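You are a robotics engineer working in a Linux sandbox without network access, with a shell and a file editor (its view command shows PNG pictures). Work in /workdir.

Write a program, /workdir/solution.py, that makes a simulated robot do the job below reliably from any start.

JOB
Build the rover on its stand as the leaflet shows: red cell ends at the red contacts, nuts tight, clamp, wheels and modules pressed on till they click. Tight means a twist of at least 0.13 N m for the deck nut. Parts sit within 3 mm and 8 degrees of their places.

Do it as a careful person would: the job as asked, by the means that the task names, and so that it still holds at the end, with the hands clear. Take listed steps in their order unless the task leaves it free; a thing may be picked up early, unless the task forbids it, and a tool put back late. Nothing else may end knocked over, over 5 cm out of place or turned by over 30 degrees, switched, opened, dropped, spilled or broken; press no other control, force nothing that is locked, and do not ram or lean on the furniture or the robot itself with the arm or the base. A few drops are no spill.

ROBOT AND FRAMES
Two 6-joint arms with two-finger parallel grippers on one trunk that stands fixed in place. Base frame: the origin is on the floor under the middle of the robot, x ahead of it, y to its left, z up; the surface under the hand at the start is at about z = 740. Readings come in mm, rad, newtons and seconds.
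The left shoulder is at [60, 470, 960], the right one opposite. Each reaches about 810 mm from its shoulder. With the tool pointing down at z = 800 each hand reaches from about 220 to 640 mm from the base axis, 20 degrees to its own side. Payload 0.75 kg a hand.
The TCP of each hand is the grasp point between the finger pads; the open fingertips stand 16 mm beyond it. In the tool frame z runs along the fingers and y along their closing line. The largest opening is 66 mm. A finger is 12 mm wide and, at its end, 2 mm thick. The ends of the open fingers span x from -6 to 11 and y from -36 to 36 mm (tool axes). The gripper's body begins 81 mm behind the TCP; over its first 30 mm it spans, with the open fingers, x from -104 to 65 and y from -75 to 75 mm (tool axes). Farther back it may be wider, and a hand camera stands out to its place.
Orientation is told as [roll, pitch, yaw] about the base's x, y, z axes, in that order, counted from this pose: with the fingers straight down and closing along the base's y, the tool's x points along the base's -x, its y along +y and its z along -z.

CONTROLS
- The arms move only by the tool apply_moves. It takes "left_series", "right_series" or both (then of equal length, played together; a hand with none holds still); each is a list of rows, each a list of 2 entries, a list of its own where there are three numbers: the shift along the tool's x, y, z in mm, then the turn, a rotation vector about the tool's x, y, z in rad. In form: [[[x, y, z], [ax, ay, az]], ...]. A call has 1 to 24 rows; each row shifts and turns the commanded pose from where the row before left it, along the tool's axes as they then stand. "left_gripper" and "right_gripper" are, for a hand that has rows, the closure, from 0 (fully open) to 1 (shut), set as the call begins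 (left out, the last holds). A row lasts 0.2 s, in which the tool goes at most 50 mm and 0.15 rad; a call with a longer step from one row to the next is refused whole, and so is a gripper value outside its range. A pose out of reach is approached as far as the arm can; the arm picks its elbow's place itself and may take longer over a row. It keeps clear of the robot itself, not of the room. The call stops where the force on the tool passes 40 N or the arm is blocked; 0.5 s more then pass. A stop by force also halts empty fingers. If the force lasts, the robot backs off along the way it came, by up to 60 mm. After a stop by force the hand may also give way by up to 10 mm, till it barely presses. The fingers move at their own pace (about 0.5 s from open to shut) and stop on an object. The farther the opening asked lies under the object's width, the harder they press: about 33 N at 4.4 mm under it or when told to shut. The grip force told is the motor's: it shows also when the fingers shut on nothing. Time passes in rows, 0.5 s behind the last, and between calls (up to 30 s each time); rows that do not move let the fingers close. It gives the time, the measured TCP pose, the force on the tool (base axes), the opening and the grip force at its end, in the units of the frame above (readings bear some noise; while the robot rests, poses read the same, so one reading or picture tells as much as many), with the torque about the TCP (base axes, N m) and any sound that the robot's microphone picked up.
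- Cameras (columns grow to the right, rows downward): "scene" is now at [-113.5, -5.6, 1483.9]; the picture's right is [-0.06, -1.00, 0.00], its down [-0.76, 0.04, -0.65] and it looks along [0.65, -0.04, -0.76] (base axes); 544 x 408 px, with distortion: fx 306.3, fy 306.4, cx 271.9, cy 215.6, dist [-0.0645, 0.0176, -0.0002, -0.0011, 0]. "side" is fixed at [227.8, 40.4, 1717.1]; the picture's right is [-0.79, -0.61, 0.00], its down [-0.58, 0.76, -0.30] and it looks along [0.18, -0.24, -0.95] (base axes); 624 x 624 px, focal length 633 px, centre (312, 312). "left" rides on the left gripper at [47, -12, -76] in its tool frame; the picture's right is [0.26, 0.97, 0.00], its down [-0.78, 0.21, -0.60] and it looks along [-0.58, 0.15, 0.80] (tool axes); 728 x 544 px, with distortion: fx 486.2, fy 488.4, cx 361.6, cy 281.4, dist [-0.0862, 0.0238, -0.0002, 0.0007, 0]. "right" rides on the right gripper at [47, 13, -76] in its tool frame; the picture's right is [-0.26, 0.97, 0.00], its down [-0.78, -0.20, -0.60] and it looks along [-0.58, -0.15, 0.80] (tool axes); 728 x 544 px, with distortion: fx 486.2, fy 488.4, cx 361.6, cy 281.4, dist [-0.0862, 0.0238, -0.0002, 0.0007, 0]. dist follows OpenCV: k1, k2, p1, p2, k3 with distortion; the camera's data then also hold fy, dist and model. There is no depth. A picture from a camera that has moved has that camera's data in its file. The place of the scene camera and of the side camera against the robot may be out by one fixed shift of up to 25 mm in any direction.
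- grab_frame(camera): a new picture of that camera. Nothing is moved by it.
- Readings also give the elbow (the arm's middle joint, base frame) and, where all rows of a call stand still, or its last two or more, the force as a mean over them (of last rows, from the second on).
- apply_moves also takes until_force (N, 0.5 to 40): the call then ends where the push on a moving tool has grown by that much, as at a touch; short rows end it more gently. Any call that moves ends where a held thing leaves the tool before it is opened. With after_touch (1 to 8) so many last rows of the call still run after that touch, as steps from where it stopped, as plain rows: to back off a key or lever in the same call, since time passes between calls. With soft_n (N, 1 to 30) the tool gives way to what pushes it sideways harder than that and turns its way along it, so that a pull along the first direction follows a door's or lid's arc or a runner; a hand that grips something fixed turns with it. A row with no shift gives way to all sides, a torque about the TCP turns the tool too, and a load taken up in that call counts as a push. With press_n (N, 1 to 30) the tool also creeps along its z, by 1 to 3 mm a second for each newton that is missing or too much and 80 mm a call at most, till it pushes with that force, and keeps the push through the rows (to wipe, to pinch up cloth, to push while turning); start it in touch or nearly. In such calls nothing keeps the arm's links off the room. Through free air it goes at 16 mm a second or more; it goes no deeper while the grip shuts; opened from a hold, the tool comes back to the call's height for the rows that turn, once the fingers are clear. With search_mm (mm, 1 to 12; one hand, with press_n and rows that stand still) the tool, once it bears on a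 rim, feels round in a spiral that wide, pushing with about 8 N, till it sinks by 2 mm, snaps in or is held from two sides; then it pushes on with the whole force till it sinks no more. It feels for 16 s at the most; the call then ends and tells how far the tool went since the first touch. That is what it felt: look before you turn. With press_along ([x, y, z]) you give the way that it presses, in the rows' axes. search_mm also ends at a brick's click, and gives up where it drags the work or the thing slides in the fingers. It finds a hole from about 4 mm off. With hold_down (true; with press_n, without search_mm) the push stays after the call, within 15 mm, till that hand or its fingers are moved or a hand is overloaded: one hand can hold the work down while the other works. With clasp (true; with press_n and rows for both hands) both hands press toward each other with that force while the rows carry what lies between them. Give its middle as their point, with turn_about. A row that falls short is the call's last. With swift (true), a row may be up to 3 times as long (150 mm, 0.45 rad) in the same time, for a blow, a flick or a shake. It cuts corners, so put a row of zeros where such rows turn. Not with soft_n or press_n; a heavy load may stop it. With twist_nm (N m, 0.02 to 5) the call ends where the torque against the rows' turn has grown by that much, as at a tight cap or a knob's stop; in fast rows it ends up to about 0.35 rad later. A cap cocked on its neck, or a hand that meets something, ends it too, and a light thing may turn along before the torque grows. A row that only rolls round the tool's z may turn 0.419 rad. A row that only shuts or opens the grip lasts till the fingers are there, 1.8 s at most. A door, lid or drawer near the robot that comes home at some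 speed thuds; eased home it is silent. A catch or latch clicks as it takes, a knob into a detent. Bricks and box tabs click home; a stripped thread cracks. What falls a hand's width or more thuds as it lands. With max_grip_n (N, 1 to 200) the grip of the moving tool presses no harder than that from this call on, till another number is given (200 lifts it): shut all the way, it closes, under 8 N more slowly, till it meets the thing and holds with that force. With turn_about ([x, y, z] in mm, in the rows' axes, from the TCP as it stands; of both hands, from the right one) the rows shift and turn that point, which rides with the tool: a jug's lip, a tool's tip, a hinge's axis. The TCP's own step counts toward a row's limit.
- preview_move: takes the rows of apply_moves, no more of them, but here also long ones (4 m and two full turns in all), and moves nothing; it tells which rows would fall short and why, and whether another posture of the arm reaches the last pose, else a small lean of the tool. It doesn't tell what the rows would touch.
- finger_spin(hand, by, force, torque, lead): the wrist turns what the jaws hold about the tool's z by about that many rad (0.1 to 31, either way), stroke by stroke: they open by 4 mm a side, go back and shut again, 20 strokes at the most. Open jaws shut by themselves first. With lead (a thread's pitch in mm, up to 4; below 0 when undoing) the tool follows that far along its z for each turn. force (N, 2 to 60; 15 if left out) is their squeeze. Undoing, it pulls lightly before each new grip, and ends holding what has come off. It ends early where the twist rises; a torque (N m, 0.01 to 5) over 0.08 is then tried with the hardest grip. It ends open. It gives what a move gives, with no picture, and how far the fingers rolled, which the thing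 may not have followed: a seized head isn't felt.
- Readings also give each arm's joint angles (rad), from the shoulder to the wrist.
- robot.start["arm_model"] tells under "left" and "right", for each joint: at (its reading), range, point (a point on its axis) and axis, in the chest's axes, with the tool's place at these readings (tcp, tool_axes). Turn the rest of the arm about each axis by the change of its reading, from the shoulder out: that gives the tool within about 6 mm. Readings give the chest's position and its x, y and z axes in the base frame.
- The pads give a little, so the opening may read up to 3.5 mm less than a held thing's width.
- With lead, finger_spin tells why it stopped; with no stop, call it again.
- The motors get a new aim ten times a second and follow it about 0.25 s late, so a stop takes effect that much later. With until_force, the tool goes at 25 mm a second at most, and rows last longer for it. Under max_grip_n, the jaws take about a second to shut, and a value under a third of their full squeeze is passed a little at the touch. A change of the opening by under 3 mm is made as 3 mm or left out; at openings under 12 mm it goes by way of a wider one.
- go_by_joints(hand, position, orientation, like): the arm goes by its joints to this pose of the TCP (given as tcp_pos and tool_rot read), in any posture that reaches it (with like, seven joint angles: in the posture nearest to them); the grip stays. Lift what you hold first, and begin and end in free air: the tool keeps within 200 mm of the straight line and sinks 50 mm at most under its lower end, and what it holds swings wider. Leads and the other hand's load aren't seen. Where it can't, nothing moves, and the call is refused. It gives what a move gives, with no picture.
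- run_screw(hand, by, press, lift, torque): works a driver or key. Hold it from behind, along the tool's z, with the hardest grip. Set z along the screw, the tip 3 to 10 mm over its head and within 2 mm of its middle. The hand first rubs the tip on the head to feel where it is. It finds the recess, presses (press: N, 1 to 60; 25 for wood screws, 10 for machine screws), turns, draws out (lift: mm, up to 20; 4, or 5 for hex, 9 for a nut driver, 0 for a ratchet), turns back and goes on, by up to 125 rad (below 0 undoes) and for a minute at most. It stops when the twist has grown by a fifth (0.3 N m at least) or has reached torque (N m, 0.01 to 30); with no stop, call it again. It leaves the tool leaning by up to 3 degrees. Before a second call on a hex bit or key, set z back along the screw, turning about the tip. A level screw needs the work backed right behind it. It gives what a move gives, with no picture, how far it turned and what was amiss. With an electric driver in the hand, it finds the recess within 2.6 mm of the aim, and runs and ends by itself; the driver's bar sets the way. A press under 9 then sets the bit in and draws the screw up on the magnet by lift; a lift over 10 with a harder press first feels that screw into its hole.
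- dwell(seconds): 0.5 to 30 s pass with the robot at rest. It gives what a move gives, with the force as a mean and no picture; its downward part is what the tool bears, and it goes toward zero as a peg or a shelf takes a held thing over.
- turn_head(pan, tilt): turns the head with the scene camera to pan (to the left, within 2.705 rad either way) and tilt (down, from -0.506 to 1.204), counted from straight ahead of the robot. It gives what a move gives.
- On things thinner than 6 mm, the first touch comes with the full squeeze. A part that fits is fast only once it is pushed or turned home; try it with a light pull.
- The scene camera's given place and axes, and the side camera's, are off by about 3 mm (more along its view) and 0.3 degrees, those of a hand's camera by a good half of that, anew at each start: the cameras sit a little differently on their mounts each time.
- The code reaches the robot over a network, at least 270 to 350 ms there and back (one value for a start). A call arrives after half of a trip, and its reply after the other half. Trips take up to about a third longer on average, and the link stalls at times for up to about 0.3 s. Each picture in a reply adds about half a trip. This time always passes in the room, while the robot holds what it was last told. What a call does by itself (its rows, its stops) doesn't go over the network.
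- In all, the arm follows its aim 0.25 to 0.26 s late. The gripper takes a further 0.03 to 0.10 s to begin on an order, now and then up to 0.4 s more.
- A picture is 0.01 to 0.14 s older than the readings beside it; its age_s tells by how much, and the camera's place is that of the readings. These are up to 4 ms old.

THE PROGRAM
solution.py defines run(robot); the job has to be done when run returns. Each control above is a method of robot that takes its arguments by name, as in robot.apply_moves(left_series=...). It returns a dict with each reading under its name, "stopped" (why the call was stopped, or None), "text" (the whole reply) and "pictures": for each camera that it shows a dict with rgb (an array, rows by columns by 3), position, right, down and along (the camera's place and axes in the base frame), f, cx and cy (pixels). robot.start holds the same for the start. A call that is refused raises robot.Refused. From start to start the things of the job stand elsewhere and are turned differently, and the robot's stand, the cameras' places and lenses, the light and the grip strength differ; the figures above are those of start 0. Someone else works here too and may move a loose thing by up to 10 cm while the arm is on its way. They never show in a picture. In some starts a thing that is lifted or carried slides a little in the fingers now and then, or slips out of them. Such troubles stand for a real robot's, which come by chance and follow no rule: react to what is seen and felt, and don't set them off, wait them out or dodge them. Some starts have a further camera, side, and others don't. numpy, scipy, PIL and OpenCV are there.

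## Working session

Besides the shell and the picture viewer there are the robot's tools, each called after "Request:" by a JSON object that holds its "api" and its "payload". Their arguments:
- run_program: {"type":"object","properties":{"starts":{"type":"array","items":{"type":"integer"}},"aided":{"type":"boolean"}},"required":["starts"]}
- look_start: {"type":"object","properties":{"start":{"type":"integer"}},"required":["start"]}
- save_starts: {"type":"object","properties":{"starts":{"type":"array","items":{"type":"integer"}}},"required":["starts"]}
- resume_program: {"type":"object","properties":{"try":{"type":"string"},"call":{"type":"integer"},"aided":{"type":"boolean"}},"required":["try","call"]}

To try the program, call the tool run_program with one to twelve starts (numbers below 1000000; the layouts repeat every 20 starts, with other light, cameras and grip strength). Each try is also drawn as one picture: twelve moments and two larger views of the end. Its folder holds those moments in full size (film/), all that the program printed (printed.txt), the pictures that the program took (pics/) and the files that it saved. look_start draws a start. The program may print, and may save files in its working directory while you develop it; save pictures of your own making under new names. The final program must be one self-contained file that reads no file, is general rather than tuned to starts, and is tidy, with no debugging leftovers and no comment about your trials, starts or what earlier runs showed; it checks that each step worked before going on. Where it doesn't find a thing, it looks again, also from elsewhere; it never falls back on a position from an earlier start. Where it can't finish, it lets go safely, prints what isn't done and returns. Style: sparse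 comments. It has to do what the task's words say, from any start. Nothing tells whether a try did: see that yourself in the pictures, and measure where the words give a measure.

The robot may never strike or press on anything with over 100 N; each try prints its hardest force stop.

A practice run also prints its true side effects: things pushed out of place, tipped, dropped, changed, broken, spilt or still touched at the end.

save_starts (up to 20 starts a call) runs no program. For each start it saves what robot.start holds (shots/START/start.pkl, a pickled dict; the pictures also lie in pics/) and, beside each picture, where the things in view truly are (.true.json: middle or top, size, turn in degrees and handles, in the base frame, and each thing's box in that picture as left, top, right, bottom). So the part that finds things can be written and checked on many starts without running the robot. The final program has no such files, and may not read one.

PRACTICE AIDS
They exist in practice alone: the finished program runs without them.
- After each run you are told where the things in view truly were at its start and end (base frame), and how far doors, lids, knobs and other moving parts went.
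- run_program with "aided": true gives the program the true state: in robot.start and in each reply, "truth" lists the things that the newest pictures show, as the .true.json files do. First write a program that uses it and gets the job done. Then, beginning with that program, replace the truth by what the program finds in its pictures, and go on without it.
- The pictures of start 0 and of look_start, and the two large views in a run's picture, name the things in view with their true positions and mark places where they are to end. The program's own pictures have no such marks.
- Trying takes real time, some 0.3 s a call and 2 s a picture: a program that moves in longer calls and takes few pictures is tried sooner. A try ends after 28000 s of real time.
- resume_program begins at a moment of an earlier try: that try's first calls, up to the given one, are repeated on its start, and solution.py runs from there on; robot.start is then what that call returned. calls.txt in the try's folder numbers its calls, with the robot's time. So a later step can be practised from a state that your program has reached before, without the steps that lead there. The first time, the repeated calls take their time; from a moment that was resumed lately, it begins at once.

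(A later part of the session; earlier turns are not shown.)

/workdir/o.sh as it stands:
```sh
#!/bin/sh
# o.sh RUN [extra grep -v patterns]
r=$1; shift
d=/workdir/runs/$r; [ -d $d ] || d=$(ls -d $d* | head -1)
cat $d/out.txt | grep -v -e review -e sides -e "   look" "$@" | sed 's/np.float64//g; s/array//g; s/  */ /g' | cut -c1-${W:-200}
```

Request:
{"api": "run_program", "payload": {"starts": [110,118,113,103,114,115,100,102,104,106,107,108], "aided": true}}

```text
start 110: the program ran to its end; ended at 1946 s after 1133 calls; force stops 4, the hardest at 40 N; side effects: rover spacer3 is still touched; picture: runs/030_start110/film.png
truly, at the start (base frame, mm): gear motor middle [546.0, 159.0, 759.0], turned 167.0 degrees; rover cell middle [626.0, 160.0, 757.0], turned 9.0 degrees; gear motor middle [546.0, -139.0, 759.0], turned 13.0 degrees; rover cell middle [666.0, 160.0, 757.0], turned -171.0 degrees; deck spacer middle [667.0, -251.0, 765.0], turned 25.0 degrees; deck spacer middle [604.0, -349.0, 757.0], turned 156.0 degrees; deck spacer middle [455.0, -183.0, 765.0], turned 124.0 degrees; deck spacer middle [520.0, -312.0, 765.0], turned 26.0 degrees; rover deck middle [583.0, 285.0, 772.0], turned -90.0 degrees; rover wheel middle [472.0, 152.0, 774.0], turned 77.0 degrees; rover wheel middle [472.0, -132.0, 774.0], turned 104.0 degrees; motor clamp middle [633.0, -105.0, 753.0], turned -132.0 degrees; deck nut middle [514.0, -189.0, 754.0], turned 77.0 degrees; deck nut middle [525.0, -265.0, 754.0], turned 165.0 degrees; deck nut middle [472.0, -233.0, 754.0], turned -55.0 degrees; deck nut middle [449.0, -328.0, 754.0], turned -44.0 degrees
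truly, at the end (base frame, mm): gear motor middle [483.0, 3.0, 793.0], turned -95.0 degrees; rover cell middle [431.0, -43.0, 782.0], turned -161.0 degrees; gear motor middle [478.0, -93.0, 777.0], turned 84.0 degrees; rover cell middle [396.0, -40.0, 782.0], turned 2.0 degrees; deck spacer middle [524.0, -82.0, 785.0], turned -16.0 degrees; deck spacer middle [603.0, -354.0, 757.0], turned 162.0 degrees; deck spacer middle [527.0, -16.0, 796.0], turned 127.0 degrees; deck spacer middle [271.0, -439.0, 1016.0], turned -154.0 degrees; rover deck middle [506.0, 279.0, 772.0], turned -90.0 degrees; rover wheel middle [500.0, 18.0, 796.0], turned -96.0 degrees; rover wheel middle [493.0, -110.0, 775.0], turned 87.0 degrees; motor clamp middle [496.0, -49.0, 801.0], turned -93.0 degrees; deck nut middle [431.0, -195.0, 754.0], turned 77.0 degrees; deck nut middle [443.0, -270.0, 754.0], turned 166.0 degrees; deck nut middle [390.0, -239.0, 754.0], turned -53.0 degrees; deck nut middle [369.0, -334.0, 754.0], turned -43.0 degrees
Once more: stopped in row 1 (right hand): the force on the tool passed its limit at 40 N (the readings are from after the stop); the commanded pose is now the measured one.
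Once more: the right arm has not got where it was sent.
Once more: stopped in row 2 (right hand): the force on the tool passed its limit at 40 N (the readings are from after the stop); the commanded pose is now the measured one.
Once more: the right arm has not got where it was sent.
Once more: stopped in row 2 (right hand): the force on the tool passed its limit at 40 N (the readings are from after the stop); the commanded pose is now the measured one.
Once more: the chassis was not caught.
Once more: the chassis was not caught.
Once more: the chassis was not caught.
Once more: the chassis was not caught.
Once more: the chassis was not caught.
Once more: the rover is not seen on its stand.
Once more: the rover is not seen on its stand.
Once more: the rover is not seen on its stand.
Once more: the rover is not seen on its stand.
Once more: the rover is not seen on its stand.
Once more: the rover is not seen on its stand.
Once more: the rover is not seen on its stand.
Once more: the rover is not seen on its stand.
Once more: the rover is not seen on its stand.
Once more: the rover is not seen on its stand.
Once more: the rover is not seen on its stand.
Once more: the rover is not seen on its stand.

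start 118: the program ran to its end; ended at 2570 s after 1363 calls; force stops 1, the hardest at 40 N; side effects: rover controller on the floor; picture: runs/030_start118/film.png
truly, at the start (base frame, mm): gear motor middle [546.0, 159.0, 759.0], turned 167.0 degrees; rover cell middle [626.0, 160.0, 757.0], turned 13.0 degrees; gear motor middle [546.0, -139.0, 759.0], turned 13.0 degrees; rover cell middle [666.0, 160.0, 757.0], turned -167.0 degrees; deck spacer middle [549.0, -204.0, 765.0], turned 166.0 degrees; deck spacer middle [509.0, -303.0, 765.0], turned 92.0 degrees; deck spacer middle [584.0, -180.0, 765.0], turned 8.0 degrees; deck spacer middle [533.0, -365.0, 746.0], turned -179.0 degrees; rover deck middle [583.0, 285.0, 772.0], turned -90.0 degrees; rover wheel middle [472.0, 152.0, 774.0], turned 78.0 degrees; rover wheel middle [472.0, -132.0, 774.0], turned 103.0 degrees; motor clamp middle [669.0, -122.0, 753.0], turned 103.0 degrees; deck nut middle [512.0, -200.0, 754.0], turned -90.0 degrees; deck nut middle [512.0, -250.0, 754.0], turned -90.0 degrees; deck nut middle [464.0, -200.0, 754.0], turned -90.0 degrees; deck nut middle [464.0, -250.0, 754.0], turned -90.0 degrees
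truly, at the end (base frame, mm): gear motor middle [518.0, -53.0, 792.0], turned -119.0 degrees; rover cell middle [452.0, -75.0, 781.0], turned -119.0 degrees; gear motor middle [475.0, -139.0, 776.0], turned 59.0 degrees; rover cell middle [420.0, -59.0, 780.0], turned -26.0 degrees; deck spacer middle [551.0, -87.0, 795.0], turned 172.0 degrees; deck spacer middle [420.0, -321.0, 765.0], turned 96.0 degrees; deck spacer middle [521.0, -147.0, 784.0], turned -89.0 degrees; deck spacer middle [530.0, -373.0, 746.0], turned -180.0 degrees; rover deck middle [497.0, 272.0, 772.0], turned -90.0 degrees; rover wheel middle [539.0, -46.0, 795.0], turned -118.0 degrees; rover wheel middle [482.0, -161.0, 774.0], turned 65.0 degrees; motor clamp middle [509.0, -105.0, 800.0], turned 65.0 degrees; deck nut middle [425.0, -213.0, 754.0], turned -91.0 degrees; deck nut middle [426.0, -263.0, 754.0], turned -91.0 degrees; deck nut middle [377.0, -213.0, 754.0], turned -89.0 degrees; deck nut middle [378.0, -263.0, 754.0], turned -89.0 degrees
Once more: no spacer is to be seen.
Once more: the rover is not seen on its stand.
Once more: the rover is not seen on its stand.
Once more: the rover is not seen on its stand.
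Once more: the rover is not seen on its stand.
Once more: the rover is not seen on its stand.
Once more: the rover is not seen on its stand.
Once more: the rover is not seen on its stand.
Once more: the rover is not seen on its stand.
Once more: the rover is not seen on its stand.
Once more: the rover is not seen on its stand.
Once more: the spacer was not where it should be.

start 113: the program ran to its end; ended at 3079 s after 1443 calls; force stops 0; side effects: none; picture: runs/030_start113/film.png
truly, at the start (base frame, mm): gear motor middle [496.0, 109.0, 759.0], turned 167.0 degrees; rover cell middle [576.0, 110.0, 757.0], turned 19.0 degrees; gear motor middle [496.0, -189.0, 759.0], turned 12.0 degrees; rover cell middle [616.0, 110.0, 757.0], turned -161.0 degrees; deck spacer middle [576.0, -223.0, 765.0], turned 46.0 degrees; deck spacer middle [557.0, -449.0, 757.0], turned 92.0 degrees; deck spacer middle [471.0, -284.0, 765.0], turned 30.0 degrees; deck spacer middle [402.0, -334.0, 765.0], turned 174.0 degrees; rover deck middle [533.0, 235.0, 772.0], turned -90.0 degrees; rover wheel middle [422.0, 102.0, 774.0], turned 81.0 degrees; rover wheel middle [422.0, -182.0, 774.0], turned 100.0 degrees; motor clamp middle [610.0, -205.0, 753.0], turned -90.0 degrees; deck nut middle [462.0, -250.0, 754.0], turned -90.0 degrees; deck nut middle [506.0, -360.0, 754.0], turned -37.0 degrees; deck nut middle [389.0, -234.0, 754.0], turned -89.0 degrees; deck nut middle [386.0, -369.0, 754.0], turned -159.0 degrees
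truly, at the end (base frame, mm): gear motor middle [510.0, 30.0, 783.0], turned 89.0 degrees; rover cell middle [459.0, -18.0, 781.0], turned 178.0 degrees; gear motor middle [507.0, -69.0, 783.0], turned 89.0 degrees; rover cell middle [423.0, -17.0, 781.0], turned -2.0 degrees; deck spacer middle [552.0, -54.0, 789.0], turned -32.0 degrees; deck spacer middle [408.0, 26.0, 789.0], turned 137.0 degrees; deck spacer middle [554.0, 14.0, 789.0], turned 50.0 degrees; deck spacer middle [407.0, -62.0, 789.0], turned -126.0 degrees; rover deck middle [480.0, -20.0, 818.0], turned -91.0 degrees; rover wheel middle [526.0, 46.0, 783.0], turned 99.0 degrees; rover wheel middle [523.0, -86.0, 783.0], turned 99.0 degrees; motor clamp middle [524.0, -20.0, 799.0], turned -91.0 degrees; deck nut middle [553.0, -54.0, 815.0], turned 105.0 degrees; deck nut middle [406.0, -61.0, 815.0], turned 69.0 degrees; deck nut middle [554.0, 14.0, 815.0], turned -70.0 degrees; deck nut middle [408.0, 27.0, 815.0], turned 90.0 degrees
Once more: the controller lay otherwise.
Once more: the right arm has not got where it was sent.
Once more: the sounder was not where it should be.

start 103: the program ran to its end; ended at 2206 s after 1086 calls; force stops 12, the hardest at 48 N; side effects: rover chassis tipped; rover nut1 is still touched; picture: runs/030_start103/film.png
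truly, at the start (base frame, mm): gear motor middle [396.0, 209.0, 759.0], turned 167.0 degrees; rover cell middle [476.0, 210.0, 757.0], turned 9.0 degrees; gear motor middle [396.0, -89.0, 759.0], turned 13.0 degrees; rover cell middle [516.0, 210.0, 757.0], turned -171.0 degrees; deck spacer middle [523.0, -176.0, 765.0], turned -88.0 degrees; deck spacer middle [374.0, -288.0, 765.0], turned -16.0 degrees; deck spacer middle [420.0, -155.0, 765.0], turned -90.0 degrees; deck spacer middle [398.0, -322.0, 757.0], turned -61.0 degrees; rover deck middle [433.0, 335.0, 772.0], turned -90.0 degrees; rover wheel middle [322.0, 202.0, 774.0], turned 73.0 degrees; rover wheel middle [322.0, -82.0, 774.0], turned 109.0 degrees; motor clamp middle [541.0, 17.0, 753.0], turned 85.0 degrees; deck nut middle [362.0, -150.0, 754.0], turned -90.0 degrees; deck nut middle [392.0, -221.0, 754.0], turned -97.0 degrees; deck nut middle [314.0, -150.0, 754.0], turned -90.0 degrees; deck nut middle [314.0, -200.0, 754.0], turned -90.0 degrees
truly, at the end (base frame, mm): gear motor middle [287.0, -392.0, 918.0], turned -1.0 degrees; rover cell middle [273.0, -457.0, 935.0], turned -17.0 degrees; gear motor middle [310.0, -480.0, 880.0], turned 173.0 degrees; rover cell middle [255.0, -473.0, 962.0], turned 162.0 degrees; deck spacer middle [318.0, -385.0, 882.0], turned 166.0 degrees; deck spacer middle [263.0, -520.0, 962.0], turned 81.0 degrees; deck spacer middle [333.0, -446.0, 856.0], turned -27.0 degrees; deck spacer middle [244.0, -441.0, 995.0], turned 144.0 degrees; rover deck middle [314.0, -449.0, 940.0], turned -76.0 degrees; rover wheel middle [292.0, -370.0, 912.0], turned -1.0 degrees; rover wheel middle [320.0, -488.0, 861.0], turned 173.0 degrees; motor clamp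 middle [321.0, -429.0, 897.0], turned 105.0 degrees; deck nut middle [355.0, -447.0, 870.0], turned 111.0 degrees; deck nut middle [269.0, -442.0, 1012.0], turned -119.0 degrees; deck nut middle [339.0, -386.0, 896.0], turned -130.0 degrees; deck nut middle [285.0, -520.0, 976.0], turned -98.0 degrees
Once more: the clamp was not where it should be.
Once more: stopped in row 6 (left hand): the held thing left the tool; the commanded pose is now the measured one.
Once more: the cell was not where it should be.
Once more: stopped in row 7 (right hand): the force on the tool passed its limit at 40 N (the readings are from after the stop); the commanded pose is now the measured one.
Once more: stopped in row 3 (right hand): the force on the tool passed its limit at 44 N (the readings are from after the stop); the commanded pose is now the measured one.
Once more: stopped in row 2 (right hand): the force on the tool passed its limit at 40 N (the readings are from after the stop); the commanded pose is now the measured one.
Once more: stopped in row 2 (right hand): the force on the tool passed its limit at 45 N (the readings are from after the stop); the commanded pose is now the measured one.
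Once more: stopped in row 2 (right hand): the force on the tool passed its limit at 46 N (the readings are from after the stop); the commanded pose is now the measured one.
Once more: stopped in row 2 (right hand): the force on the tool passed its limit at 47 N (the readings are from after the stop); the commanded pose is now the measured one.
Once more: stopped in row 2 (right hand): the force on the tool passed its limit at 48 N (the readings are from after the stop); the commanded pose is now the measured one.
Once more: stopped in row 2 (right hand): the force on the tool passed its limit at 46 N (the readings are from after the stop); the commanded pose is now the measured one.
Once more: stopped in row 2 (right hand): the force on the tool passed its limit at 45 N (the readings are from after the stop); the commanded pose is now the measured one.
Once more: stopped in row 3 (right hand): the force on the tool passed its limit at 42 N (the readings are from after the stop); the commanded pose is now the measured one.
Once more: stopped in row 3 (right hand): the force on the tool passed its limit at 44 N (the readings are from after the stop); the commanded pose is now the measured one.
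Once more: stopped in row 3 (right hand): the force on the tool passed its limit at 44 N (the readings are from after the stop); the commanded pose is now the measured one.

start 114: the program ran to its end; ended at 2805 s after 1323 calls; force stops 0; side effects: none; picture: runs/030_start114/film.png
truly, at the start (base frame, mm): gear motor middle [446.0, 209.0, 759.0], turned 167.0 degrees; rover cell middle [526.0, 210.0, 757.0], turned 8.0 degrees; gear motor middle [446.0, -89.0, 759.0], turned 13.0 degrees; rover cell middle [566.0, 210.0, 757.0], turned -172.0 degrees; deck spacer middle [512.0, -155.0, 765.0], turned -90.0 degrees; deck spacer middle [387.0, -241.0, 765.0], turned -83.0 degrees; deck spacer middle [556.0, -202.0, 765.0], turned -157.0 degrees; deck spacer middle [431.0, -351.0, 757.0], turned 93.0 degrees; rover deck middle [483.0, 335.0, 772.0], turned -90.0 degrees; rover wheel middle [372.0, 202.0, 774.0], turned 74.0 degrees; rover wheel middle [372.0, -82.0, 774.0], turned 107.0 degrees; motor clamp middle [537.0, -65.0, 753.0], turned 110.0 degrees; deck nut middle [412.0, -150.0, 754.0], turned -90.0 degrees; deck nut middle [425.0, -268.0, 754.0], turned -170.0 degrees; deck nut middle [330.0, -152.0, 754.0], turned -13.0 degrees; deck nut middle [364.0, -200.0, 754.0], turned -90.0 degrees
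truly, at the end (base frame, mm): gear motor middle [491.0, 109.0, 783.0], turned 90.0 degrees; rover cell middle [441.0, 61.0, 781.0], turned -179.0 degrees; gear motor middle [490.0, 10.0, 783.0], turned 89.0 degrees; rover cell middle [406.0, 61.0, 781.0], turned -1.0 degrees; deck spacer middle [535.0, 26.0, 789.0], turned -130.0 degrees; deck spacer middle [389.0, 17.0, 789.0], turned -38.0 degrees; deck spacer middle [535.0, 94.0, 789.0], turned -114.0 degrees; deck spacer middle [390.0, 104.0, 789.0], turned 77.0 degrees; rover deck middle [463.0, 60.0, 818.0], turned -90.0 degrees; rover wheel middle [507.0, 125.0, 783.0], turned 64.0 degrees; rover wheel middle [505.0, -6.0, 783.0], turned 5.0 degrees; motor clamp middle [506.0, 60.0, 799.0], turned 89.0 degrees; deck nut middle [535.0, 25.0, 815.0], turned 152.0 degrees; deck nut middle [426.0, -268.0, 754.0], turned -170.0 degrees; deck nut middle [536.0, 93.0, 815.0], turned -5.0 degrees; deck nut middle [389.0, 17.0, 815.0], turned -169.0 degrees
Once more: the nut was not where it should be.
Once more: the fingers came off the nut.
Once more: the nut was not seen from there.
Once more: the fingers came off the nut.
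Once more: the nut was not seen from there.
Once more: the fingers came off the nut.
Once more: the nut was not seen from there.

start 115: the program ran to its end; ended at 2732 s after 1242 calls; force stops 1, the hardest at 42 N; side effects: none; picture: runs/030_start115/film.png
truly, at the start (base frame, mm): gear motor middle [396.0, 109.0, 759.0], turned 167.0 degrees; rover cell middle [476.0, 110.0, 757.0], turned 0.0 degrees; gear motor middle [396.0, -189.0, 759.0], turned 13.0 degrees; rover cell middle [516.0, 110.0, 757.0], turned 180.0 degrees; deck spacer middle [510.0, -311.0, 765.0], turned 12.0 degrees; deck spacer middle [299.0, -354.0, 765.0], turned 105.0 degrees; deck spacer middle [440.0, -239.0, 765.0], turned 65.0 degrees; deck spacer middle [458.0, -351.0, 765.0], turned 144.0 degrees; rover deck middle [433.0, 235.0, 772.0], turned -90.0 degrees; rover wheel middle [322.0, 102.0, 774.0], turned 71.0 degrees; rover wheel middle [322.0, -182.0, 774.0], turned 109.0 degrees; motor clamp middle [532.0, -205.0, 753.0], turned 99.0 degrees; deck nut middle [362.0, -250.0, 754.0], turned -90.0 degrees; deck nut middle [396.0, -293.0, 754.0], turned -111.0 degrees; deck nut middle [305.0, -222.0, 754.0], turned -59.0 degrees; deck nut middle [303.0, -313.0, 754.0], turned 118.0 degrees
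truly, at the end (base frame, mm): gear motor middle [440.0, 8.0, 783.0], turned 90.0 degrees; rover cell middle [391.0, -41.0, 781.0], turned 180.0 degrees; gear motor middle [440.0, -91.0, 783.0], turned 90.0 degrees; rover cell middle [355.0, -41.0, 781.0], turned 0.0 degrees; deck spacer middle [485.0, -7.0, 789.0], turned -33.0 degrees; deck spacer middle [338.0, -85.0, 789.0], turned 47.0 degrees; deck spacer middle [485.0, -75.0, 789.0], turned -15.0 degrees; deck spacer middle [339.0, 3.0, 789.0], turned -68.0 degrees; rover deck middle [411.0, -42.0, 818.0], turned -90.0 degrees; rover wheel middle [456.0, 24.0, 783.0], turned 112.0 degrees; rover wheel middle [456.0, -107.0, 783.0], turned 74.0 degrees; motor clamp middle [456.0, -41.0, 799.0], turned -91.0 degrees; deck nut middle [485.0, -75.0, 815.0], turned -159.0 degrees; deck nut middle [339.0, -85.0, 815.0], turned -63.0 degrees; deck nut middle [485.0, -7.0, 815.0], turned -48.0 degrees; deck nut middle [339.0, 3.0, 815.0], turned -11.0 degrees
Once more: the motor was not where it should be.
Once more: stopped in row 8 (left hand): the held thing left the tool; the commanded pose is now the measured one.
Once more: the nut was not seen from there.
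Once more: stopped in row 8 (left hand): the held thing left the tool; the commanded pose is now the measured one.
Once more: stopped in row 6 (left hand): the force on the tool passed its limit at 42 N (the readings are from after the stop); the commanded pose is now the measured one.
Once more: stopped in row 8 (left hand): the held thing left the tool; the commanded pose is now the measured one.
Once more: stopped in row 8 (left hand): the held thing left the tool; the commanded pose is now the measured one.
Once more: stopped in row 8 (left hand): the held thing left the tool; the commanded pose is now the measured one.
Once more: the nut was not seen from there.
Once more: the fingers came off the nut.
Once more: the fingers came off the nut.

start 100: the program ran to its end; ended at 2644 s after 1332 calls; force stops 0; side effects: none; picture: runs/030_start100/film.png
truly, at the start (base frame, mm): gear motor middle [446.0, 9.0, 759.0], turned 167.0 degrees; rover cell middle [526.0, 10.0, 757.0], turned 9.0 degrees; gear motor middle [446.0, -289.0, 759.0], turned 13.0 degrees; rover cell middle [566.0, 10.0, 757.0], turned -171.0 degrees; deck spacer middle [555.0, -401.0, 765.0], turned 28.0 degrees; deck spacer middle [407.0, -462.0, 765.0], turned -79.0 degrees; deck spacer middle [306.0, -341.0, 746.0], turned -88.0 degrees; deck spacer middle [378.0, -413.0, 765.0], turned 166.0 degrees; rover deck middle [483.0, 135.0, 772.0], turned -90.0 degrees; rover wheel middle [372.0, 2.0, 774.0], turned 77.0 degrees; rover wheel middle [372.0, -282.0, 774.0], turned 104.0 degrees; motor clamp middle [570.0, -232.0, 753.0], turned 98.0 degrees; deck nut middle [412.0, -350.0, 754.0], turned -90.0 degrees; deck nut middle [412.0, -400.0, 754.0],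 turned -90.0 degrees; deck nut middle [364.0, -350.0, 754.0], turned -90.0 degrees; deck nut middle [337.0, -467.0, 754.0], turned -151.0 degrees
truly, at the end (base frame, mm): gear motor middle [490.0, -91.0, 783.0], turned 90.0 degrees; rover cell middle [440.0, -140.0, 781.0], turned 179.0 degrees; gear motor middle [488.0, -190.0, 783.0], turned 89.0 degrees; rover cell middle [404.0, -140.0, 781.0], turned -1.0 degrees; deck spacer middle [533.0, -176.0, 789.0], turned 134.0 degrees; deck spacer middle [388.0, -95.0, 789.0], turned 159.0 degrees; deck spacer middle [534.0, -108.0, 789.0], turned -110.0 degrees; deck spacer middle [387.0, -183.0, 789.0], turned -133.0 degrees; rover deck middle [460.0, -140.0, 818.0], turned -90.0 degrees; rover wheel middle [506.0, -75.0, 783.0], turned 177.0 degrees; rover wheel middle [504.0, -207.0, 783.0], turned 117.0 degrees; motor clamp middle [505.0, -141.0, 799.0], turned -90.0 degrees; deck nut middle [533.0, -175.0, 815.0], turned 71.0 degrees; deck nut middle [387.0, -184.0, 815.0], turned -97.0 degrees; deck nut middle [534.0, -107.0, 815.0], turned 111.0 degrees; deck nut middle [388.0, -96.0, 815.0], turned 146.0 degrees
Once more: the fingers came off the nut.
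Once more: the right arm has not got where it was sent.
Once more: the nut lay otherwise.
Once more: the right arm has not got where it was sent.

start 102: the program ran to its end; ended at 1332 s after 798 calls; force stops 0; side effects: none; picture: runs/030_start102/film.png
truly, at the start (base frame, mm): gear motor middle [496.0, 59.0, 759.0], turned 167.0 degrees; rover cell middle [576.0, 60.0, 757.0], turned 3.0 degrees; gear motor middle [496.0, -239.0, 759.0], turned 13.0 degrees; rover cell middle [616.0, 60.0, 757.0], turned -177.0 degrees; deck spacer middle [628.0, -350.0, 765.0], turned -63.0 degrees; deck spacer middle [380.0, -396.0, 765.0], turned 78.0 degrees; deck spacer middle [378.0, -354.0, 765.0], turned -105.0 degrees; deck spacer middle [428.0, -395.0, 765.0], turned 165.0 degrees; rover deck middle [533.0, 185.0, 772.0], turned -90.0 degrees; rover wheel middle [422.0, 52.0, 774.0], turned 84.0 degrees; rover wheel middle [422.0, -232.0, 774.0], turned 96.0 degrees; motor clamp middle [597.0, -195.0, 753.0], turned 178.0 degrees; deck nut middle [548.0, -308.0, 754.0], turned 12.0 degrees; deck nut middle [467.0, -374.0, 754.0], turned 101.0 degrees; deck nut middle [414.0, -300.0, 754.0], turned -90.0 degrees; deck nut middle [414.0, -350.0, 754.0], turned -90.0 degrees
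truly, at the end (base frame, mm): gear motor middle [533.0, -50.0, 800.0], turned -90.0 degrees; rover cell middle [491.0, -103.0, 788.0], turned -163.0 degrees; gear motor middle [544.0, -146.0, 782.0], turned 91.0 degrees; rover cell middle [455.0, -107.0, 787.0], turned 17.0 degrees; deck spacer middle [588.0, -127.0, 792.0], turned -27.0 degrees; deck spacer middle [400.0, -66.0, 754.0], turned 50.0 degrees; deck spacer middle [580.0, -60.0, 804.0], turned -176.0 degrees; deck spacer middle [444.0, -153.0, 787.0], turned -17.0 degrees; rover deck middle [533.0, 185.0, 772.0], turned -90.0 degrees; rover wheel middle [547.0, -32.0, 804.0], turned -156.0 degrees; rover wheel middle [562.0, -159.0, 779.0], turned 95.0 degrees; motor clamp middle [555.0, -98.0, 808.0], turned -83.0 degrees; deck nut middle [549.0, -308.0, 754.0], turned 12.0 degrees; deck nut middle [467.0, -374.0, 754.0], turned 101.0 degrees; deck nut middle [414.0, -300.0, 754.0], turned -90.0 degrees; deck nut middle [414.0, -350.0, 754.0], turned -90.0 degrees
Once more: stopped in row 6 (right hand): the held thing left the tool; the commanded pose is now the measured one.
Once more: the spacer was not where it should be.
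Once more: stopped in row 1 (right hand): the held thing left the tool; the commanded pose is now the measured one.
Once more: the spacer was not where it should be.
Once more: the rover is not seen on its stand.
Once more: the rover is not seen on its stand.
Once more: the rover is not seen on its stand.
Once more: the spacer was not where it should be.

start 104: the program ran to its end; ended at 2911 s after 1383 calls; force stops 0; side effects: none; picture: runs/030_start104/film.png
truly, at the start (base frame, mm): gear motor middle [446.0, 9.0, 759.0], turned 167.0 degrees; rover cell middle [526.0, 10.0, 757.0], turned 7.0 degrees; gear motor middle [446.0, -289.0, 759.0], turned 13.0 degrees; rover cell middle [566.0, 10.0, 757.0], turned -173.0 degrees; deck spacer middle [575.0, -411.0, 765.0], turned -119.0 degrees; deck spacer middle [510.0, -545.0, 757.0], turned -134.0 degrees; deck spacer middle [499.0, -327.0, 765.0], turned -128.0 degrees; deck spacer middle [427.0, -473.0, 765.0], turned -62.0 degrees; rover deck middle [483.0, 135.0, 772.0], turned -90.0 degrees; rover wheel middle [372.0, 2.0, 774.0], turned 71.0 degrees; rover wheel middle [372.0, -282.0, 774.0], turned 111.0 degrees; motor clamp middle [560.0, -305.0, 753.0], turned -90.0 degrees; deck nut middle [412.0, -350.0, 754.0], turned -90.0 degrees; deck nut middle [429.0, -556.0, 746.0], turned 88.0 degrees; deck nut middle [364.0, -350.0, 754.0], turned -90.0 degrees; deck nut middle [335.0, -475.0, 754.0], turned 80.0 degrees
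truly, at the end (base frame, mm): gear motor middle [489.0, -91.0, 783.0], turned 89.0 degrees; rover cell middle [439.0, -139.0, 781.0], turned 179.0 degrees; gear motor middle [488.0, -190.0, 783.0], turned 89.0 degrees; rover cell middle [403.0, -139.0, 781.0], turned 0.0 degrees; deck spacer middle [534.0, -108.0, 789.0], turned -141.0 degrees; deck spacer middle [388.0, -95.0, 789.0], turned -11.0 degrees; deck spacer middle [532.0, -175.0, 789.0], turned -80.0 degrees; deck spacer middle [387.0, -183.0, 789.0], turned -152.0 degrees; rover deck middle [460.0, -139.0, 818.0], turned -91.0 degrees; rover wheel middle [505.0, -75.0, 783.0], turned 177.0 degrees; rover wheel middle [503.0, -206.0, 783.0], turned 110.0 degrees; motor clamp middle [504.0, -141.0, 799.0], turned 89.0 degrees; deck nut middle [533.0, -175.0, 815.0], turned 97.0 degrees; deck nut middle [388.0, -95.0, 815.0], turned 25.0 degrees; deck nut middle [534.0, -107.0, 815.0], turned 163.0 degrees; deck nut middle [387.0, -183.0, 815.0], turned -1.0 degrees
Once more: stopped in row 6 (left hand): the held thing left the tool; the commanded pose is now the measured one.
Once more: the deck was not where it should be.
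Once more: the fingers came off the nut.
Once more: the fingers came off the nut.
Once more: the fingers came off the nut.
Once more: stopped in row 22 (right hand): the held thing left the tool; the commanded pose is now the measured one.
Once more: the range sensor was not where it should be.

start 106: the program ran to its end; ended at 2366 s after 1180 calls; force stops 0; side effects: none; picture: runs/030_start106/film.png
truly, at the start (base frame, mm): gear motor middle [496.0, 59.0, 759.0], turned 167.0 degrees; rover cell middle [576.0, 60.0, 757.0], turned 11.0 degrees; gear motor middle [496.0, -239.0, 759.0], turned 13.0 degrees; rover cell middle [616.0, 60.0, 757.0], turned -169.0 degrees; deck spacer middle [593.0, -367.0, 765.0], turned -63.0 degrees; deck spacer middle [494.0, -358.0, 765.0], turned -5.0 degrees; deck spacer middle [520.0, -305.0, 765.0], turned -90.0 degrees; deck spacer middle [465.0, -504.0, 757.0], turned -91.0 degrees; rover deck middle [533.0, 185.0, 772.0], turned -90.0 degrees; rover wheel middle [422.0, 52.0, 774.0], turned 76.0 degrees; rover wheel middle [422.0, -232.0, 774.0], turned 105.0 degrees; motor clamp middle [531.0, -178.0, 753.0], turned -10.0 degrees; deck nut middle [462.0, -300.0, 754.0], turned -90.0 degrees; deck nut middle [462.0, -350.0, 754.0], turned -90.0 degrees; deck nut middle [391.0, -294.0, 754.0], turned -173.0 degrees; deck nut middle [401.0, -362.0, 754.0], turned -2.0 degrees
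truly, at the end (base frame, mm): gear motor middle [540.0, -40.0, 783.0], turned 91.0 degrees; rover cell middle [491.0, -89.0, 781.0], turned 180.0 degrees; gear motor middle [540.0, -139.0, 783.0], turned 90.0 degrees; rover cell middle [455.0, -89.0, 781.0], turned 0.0 degrees; deck spacer middle [586.0, -56.0, 789.0], turned -106.0 degrees; deck spacer middle [438.0, -133.0, 789.0], turned -81.0 degrees; deck spacer middle [585.0, -124.0, 789.0], turned 14.0 degrees; deck spacer middle [439.0, -45.0, 789.0], turned -64.0 degrees; rover deck middle [512.0, -89.0, 818.0], turned -90.0 degrees; rover wheel middle [556.0, -24.0, 783.0], turned 178.0 degrees; rover wheel middle [556.0, -155.0, 783.0], turned 129.0 degrees; motor clamp middle [556.0, -90.0, 799.0], turned 90.0 degrees; deck nut middle [585.0, -124.0, 815.0], turned 81.0 degrees; deck nut middle [439.0, -133.0, 820.0], turned 163.0 degrees; deck nut middle [585.0, -56.0, 815.0], turned 25.0 degrees; deck nut middle [402.0, -361.0, 754.0], turned -2.0 degrees
Once more: the spacer was not where it should be.
Once more: the nut was not where it should be.
Once more: the nut was not seen from there.
Once more: the nut was not seen from there.
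Once more: the nut was not seen from there.
Once more: the nut was not seen from there.
Once more: the nut was not seen from there.
Once more: the nut was not seen from there.
Once more: the nut was not seen from there.
Once more: the nut was not seen from there.
Once more: the nut was not seen from there.
Once more: the nut was not seen from there.

start 107: the program ran to its end; ended at 2770 s after 1326 calls; force stops 0; side effects: none; picture: runs/030_start107/film.png
truly, at the start (base frame, mm): gear motor middle [396.0, 109.0, 759.0], turned 167.0 degrees; rover cell middle [476.0, 110.0, 757.0], turned -2.0 degrees; gear motor middle [396.0, -189.0, 759.0], turned 13.0 degrees; rover cell middle [516.0, 110.0, 757.0], turned 178.0 degrees; deck spacer middle [526.0, -302.0, 765.0], turned 131.0 degrees; deck spacer middle [389.0, -378.0, 765.0], turned 84.0 degrees; deck spacer middle [414.0, -268.0, 765.0], turned 27.0 degrees; deck spacer middle [343.0, -384.0, 765.0], turned -55.0 degrees; rover deck middle [433.0, 235.0, 772.0], turned -90.0 degrees; rover wheel middle [322.0, 102.0, 774.0], turned 74.0 degrees; rover wheel middle [322.0, -182.0, 774.0], turned 106.0 degrees; motor clamp middle [521.0, -169.0, 753.0], turned -107.0 degrees; deck nut middle [380.0, -278.0, 754.0], turned 2.0 degrees; deck nut middle [380.0, -342.0, 754.0], turned -137.0 degrees; deck nut middle [292.0, -247.0, 754.0], turned 36.0 degrees; deck nut middle [314.0, -300.0, 754.0], turned -90.0 degrees
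truly, at the end (base frame, mm): gear motor middle [439.0, 10.0, 783.0], turned 90.0 degrees; rover cell middle [389.0, -39.0, 781.0], turned 180.0 degrees; gear motor middle [438.0, -89.0, 783.0], turned 89.0 degrees; rover cell middle [353.0, -38.0, 781.0], turned 0.0 degrees; deck spacer middle [483.0, -6.0, 789.0], turned 39.0 degrees; deck spacer middle [338.0, -83.0, 789.0], turned -51.0 degrees; deck spacer middle [483.0, -73.0, 789.0], turned 41.0 degrees; deck spacer middle [338.0, 6.0, 789.0], turned 124.0 degrees; rover deck middle [410.0, -39.0, 818.0], turned -90.0 degrees; rover wheel middle [455.0, 26.0, 783.0], turned 85.0 degrees; rover wheel middle [454.0, -105.0, 783.0], turned 107.0 degrees; motor clamp middle [455.0, -40.0, 799.0], turned -91.0 degrees; deck nut middle [483.0, -74.0, 815.0], turned -129.0 degrees; deck nut middle [338.0, 5.0, 815.0], turned 40.0 degrees; deck nut middle [484.0, -6.0, 815.0], turned -173.0 degrees; deck nut middle [337.0, -83.0, 815.0], turned -142.0 degrees
Once more: the nut was not seen from there.

start 108: the program ran to its end; ended at 2482 s after 1181 calls; force stops 0; side effects: none; picture: runs/030_start108/film.png
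truly, at the start (base frame, mm): gear motor middle [446.0, 9.0, 759.0], turned 167.0 degrees; rover cell middle [526.0, 10.0, 757.0], turned 8.0 degrees; gear motor middle [446.0, -289.0, 759.0], turned 13.0 degrees; rover cell middle [566.0, 10.0, 757.0], turned -172.0 degrees; deck spacer middle [558.0, -407.0, 765.0], turned 36.0 degrees; deck spacer middle [473.0, -498.0, 757.0], turned -23.0 degrees; deck spacer middle [470.0, -355.0, 765.0], turned -90.0 degrees; deck spacer middle [435.0, -471.0, 765.0], turned -18.0 degrees; rover deck middle [483.0, 135.0, 772.0], turned -90.0 degrees; rover wheel middle [372.0, 2.0, 774.0], turned 72.0 degrees; rover wheel middle [372.0, -282.0, 774.0], turned 109.0 degrees; motor clamp middle [562.0, -290.0, 753.0], turned 76.0 degrees; deck nut middle [423.0, -354.0, 754.0], turned 100.0 degrees; deck nut middle [412.0, -400.0, 754.0], turned -90.0 degrees; deck nut middle [364.0, -350.0, 754.0], turned -90.0 degrees; deck nut middle [336.0, -451.0, 754.0], turned 148.0 degrees
truly, at the end (base frame, mm): gear motor middle [490.0, -91.0, 783.0], turned 90.0 degrees; rover cell middle [440.0, -140.0, 781.0], turned 180.0 degrees; gear motor middle [489.0, -190.0, 783.0], turned 89.0 degrees; rover cell middle [404.0, -140.0, 781.0], turned -1.0 degrees; deck spacer middle [535.0, -107.0, 789.0], turned -1.0 degrees; deck spacer middle [389.0, -95.0, 789.0], turned -113.0 degrees; deck spacer middle [534.0, -175.0, 789.0], turned -69.0 degrees; deck spacer middle [388.0, -183.0, 789.0], turned 136.0 degrees; rover deck middle [461.0, -140.0, 818.0], turned -91.0 degrees; rover wheel middle [506.0, -75.0, 783.0], turned 177.0 degrees; rover wheel middle [505.0, -206.0, 783.0], turned 116.0 degrees; motor clamp middle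 [506.0, -140.0, 799.0], turned 89.0 degrees; deck nut middle [534.0, -175.0, 815.0], turned 7.0 degrees; deck nut middle [388.0, -183.0, 815.0], turned -41.0 degrees; deck nut middle [535.0, -107.0, 815.0], turned 124.0 degrees; deck nut middle [389.0, -95.0, 815.0], turned 40.0 degrees
Once more: the nut was not where it should be.
Once more: the nut was not seen from there.
Once more: the right arm has not got where it was sent.
Once more: the range sensor lay otherwise.
```

```bash
cd /workdir
for r in runs/030_*; do echo $r $(grep -c DONE $r/out.txt) $(grep -e GAVE -e Traceback $r/out.txt) $(grep saved $r/out.txt | tail -1); done; W=160 ./o.sh 030_start110 -e " to " -e " load" -e "at grasp" -e inspect -e " width" -e mark| awk '$1>=68' | head -120 | grep -v " haul " 
```

```text
runs/030_start100 20 1330 == saved 19 call 1330 real 1736 cpu 122
runs/030_start102 10 796 GAVE UP the spacer could not be fitted 472 == saved 9 call 472 real 577 cpu 75
runs/030_start103 15 1083 GAVE UP the nut could not be fitted 936 == saved 14 call 936 real 1411 cpu 91
runs/030_start104 20 1381 == saved 19 call 1381 real 1813 cpu 129
runs/030_start106 14 1177 GAVE UP the nut could not be fitted 1090 == saved 13 call 1090 real 1443 cpu 87
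runs/030_start107 20 1324 == saved 19 call 1324 real 1876 cpu 112
runs/030_start108 20 1179 == saved 19 call 1179 real 1637 cpu 112
runs/030_start110 9 1130 GAVE UP the spacer could not be fitted 563 == saved 8 call 563 real 661 cpu 93
runs/030_start113 20 1441 == saved 19 call 1441 real 1993 cpu 144
runs/030_start114 14 1321 GAVE UP the nut could not be fitted 865 == saved 13 call 865 real 1217 cpu 85
runs/030_start115 15 1240 GAVE UP the nut could not be fitted 965 == saved 14 call 965 real 1285 cpu 88
runs/030_start118 9 1361 GAVE UP the spacer could not be fitted 579 == saved 8 call 579 real 664 cpu 88
 68 deck 0.66 [ 22.09 275.32 14.07] [ 0. -0. 1.]
 68 motor 0.69 [ 0.84 -140.09 10.84] [0. 0. 1.]
 68 motor 0.55 [ 0.83 140.29 10.89] [ 0. -0. 1.]
 68 cell 1.11 [105.11 150.09 8.99] [ 1. 0. -0.]
 68 cell 1.07 [ 65.1 150.25 9.01] [1. 0. 0.]
 68 controller 0.95 [-164.18 274.55 5.54] [ 0. -0. 1.]
 68 driver 0.86 [-100.98 215.37 13.53] [-0. -0. 1.]
 68 wheel 0.77 [-89.09 142.01 25.9 ] [1. 0. 0.]
 68 wheel 0.54 [ -89. -142.16 25.7 ] [ 1. 0. -0.]
 68 range sensor 0.68 [ -5.74 -424.27 3.88] [1. 0.01 0. ]
 68 clamp 0.97 [ 72.03 -115.09 4.98] [-0. 0. 1.]
 68 spacer 1.04 [ 106.17 -261.39 16.99] [-0. -0. 1.]
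 68 spacer 1.01 [ -40.94 -322.4 17.07] [-0. -0. 1.]
 68 spacer 0.80 [-106.07 -193.31 17. ] [-0. -0. 1.]
 68 spacer 0.80 [ 42.78 -359.21 9.04] [-0. -0. 1.]
 68 nut 0.74 [ -36.03 -275.42 9.13] [ 0.01 -0.01 1. ]
 68 nut 0.72 [-112.07 -338.45 9.36] [-0.01 0.02 1. ]
 68 nut 0.67 [ -89.26 -243.34 8.31] [ 0.09 -0.01 1. ]
 68 nut 0.61 [ -47.02 -198.99 8.06] [ 0. -0. 1.]
 68 sounder 0.56 [ 90.94 -312.49 11.42] [0. 0. 1.]
 68 missing []
 68 == saved s call 68 real 207 cpu 35
 68 overreach 84
 68 plan controller left True ((0.2981402910171066), 0) 0.0 [-0.31 -0.14 -0.94] [-0.31 -0.14 -0.94] [-105. 312. 13.5] [6.52 0. 7.27]
134 hauled [ 43.38 -25.12 0. 0. 0. 0.01] [ 43.47 -24.86 0. 0. 0. 0.01]
175 hauled [96.32 8.8 0. 0. 0. -0. ] [96.29 8.81 0. 0. 0. -0. ]
211 == saved h call 211 real 360 cpu 61
211 plan motor right True ((2.191268052687798), 0) 0.0 [ 0.5 0. -0.87] [ 0.5 0. -0.87] [ 44.06 -39.94 35.1 ] [-22.36 0. 18.84]
250 seated False ((0.7089475436050492), ([-0.19, 0.6 , 0. ])) [ 1.4 2. -0.5]
254 DONE motor
254 == saved 0 call 254 real 402 cpu 65
254 plan motor left True ((2.107826371937858), 0) 0.0 [ 0.34 -0.01 -0.94] [ 0.34 -0. -0.94] [44.09 40.3 35.1 ] [-20.23 0. -20.47]
285 seated False ((-0.07433845152722185), ([-0.03, 0.01, 0. ])) [-1.8 1.9 -0.9]
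289 DONE motor
289 == saved 1 call 289 real 429 cpu 69
289 plan clamp right True ((3.163985227994088), 0) 0.0 [ 0.35 0.36 -0.87] [ 0. 0.5 -0.87] [44.25 -0.2 51.1 ] [ -0. 24.36 -11.34]
318 >> apply_moves None ['heard: snap']
319 seated True ((0.01537125646812143), ([ 0.62, -0.02, 0. ])) [ 0.2 -1.4 7.9]
323 DONE clamp
323 == saved 2 call 323 real 462 cpu 72
325 plan wheel right True ((0.4070925167157151), 0) 0.0 [-0.02 0.5 -0.87] [-0. 0.5 -0.87] [ 44.55 -65.13 35.27] [ 7.01 0. -7.86]
359 >> apply_moves None ['heard: snap']
360 seated True ((-0.41643763467774164), ([1.04, 0. , 0.2 ])) [-7.2 -6.8 0.3]
364 DONE wheel
364 == saved 3 call 364 real 503 cpu 76
367 plan wheel left True ((0.40690551326942304), 0) 0.0 [ 0. -0.34 -0.94] [ 0. -0.35 -0.94] [44.3 65.9 34.91] [ 8.27 0. -6.52]
399 >> apply_moves None ['heard: snap']
400 seated True ((-1.6332162065841516), ([ 1.96, 0. , -0.8 ])) [-2.7 7.1 5.3]
404 DONE wheel
404 == saved 4 call 404 real 537 cpu 81
404 plan cell left True ((2.096261555800922), 0) 0.0 [ 0.26 0.17 -0.95] [ 0.25 -0.17 -0.95] [-20.45 -0.22 33.1 ] [12.23 0. 2.49]
431 seated False ((0.5439601442742195), ([-0.32, 0.28, 0. ])) [-0.5 -0.1 1.6]
435 DONE cell
435 == saved 5 call 435 real 560 cpu 83
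435 plan cell left True ((2.1291598186517446), 0) 0.0 [ 0.26 0.02 -0.97] [ 0.26 -0. -0.97] [-56.59 -0.15 33.1 ] [13. -0. -4.7]
466 seated False ((0.7660784163636407), ([-0.43, 0.38, 0. ])) [-0.7 1.3 -1.1]
470 DONE cell
470 == saved 6 call 470 real 585 cpu 85
470 plan spacer right True ((1.452878216702973), 0) 0.0 [ 0.35 0.35 -0.87] [ 0.48 0.13 -0.87] [ 73.34 -34.25 41.1 ] [ 9.36 0. 19.61]
498 seated False ((-0.017359652440404716), ([-0.34, 0.04, 0. ])) [ 0.5 -0.8 1.2]
502 DONE spacer
502 == saved 7 call 502 real 614 cpu 88
502 plan spacer right False ((5.741754549572882), 1) 0.0 [ 0.3 -0.17 -0.94] [ 0.17 -0.3 -0.94] [-113. -72. 17.] [5.15 0. 8.51]
526 plan spacer left True ((1.484135357463146), 0) 0.0 [ 0.13 -0.48 -0.87] [ 0.48 -0.13 -0.87] [72.41 33.81 41.1 ] [ 9.36 0. 19.61]
559 seated False ((0.3714713066275195), ([ 0.28, -1.12, 0. ])) [ 0.9 -1.4 -1.5]
563 DONE spacer
563 == saved 8 call 563 real 661 cpu 93
585 >> apply_moves stopped in row 2 (right hand): the force on the tool passed its limit at 40 N (the readings are from after the stop); the commanded pose is n
```

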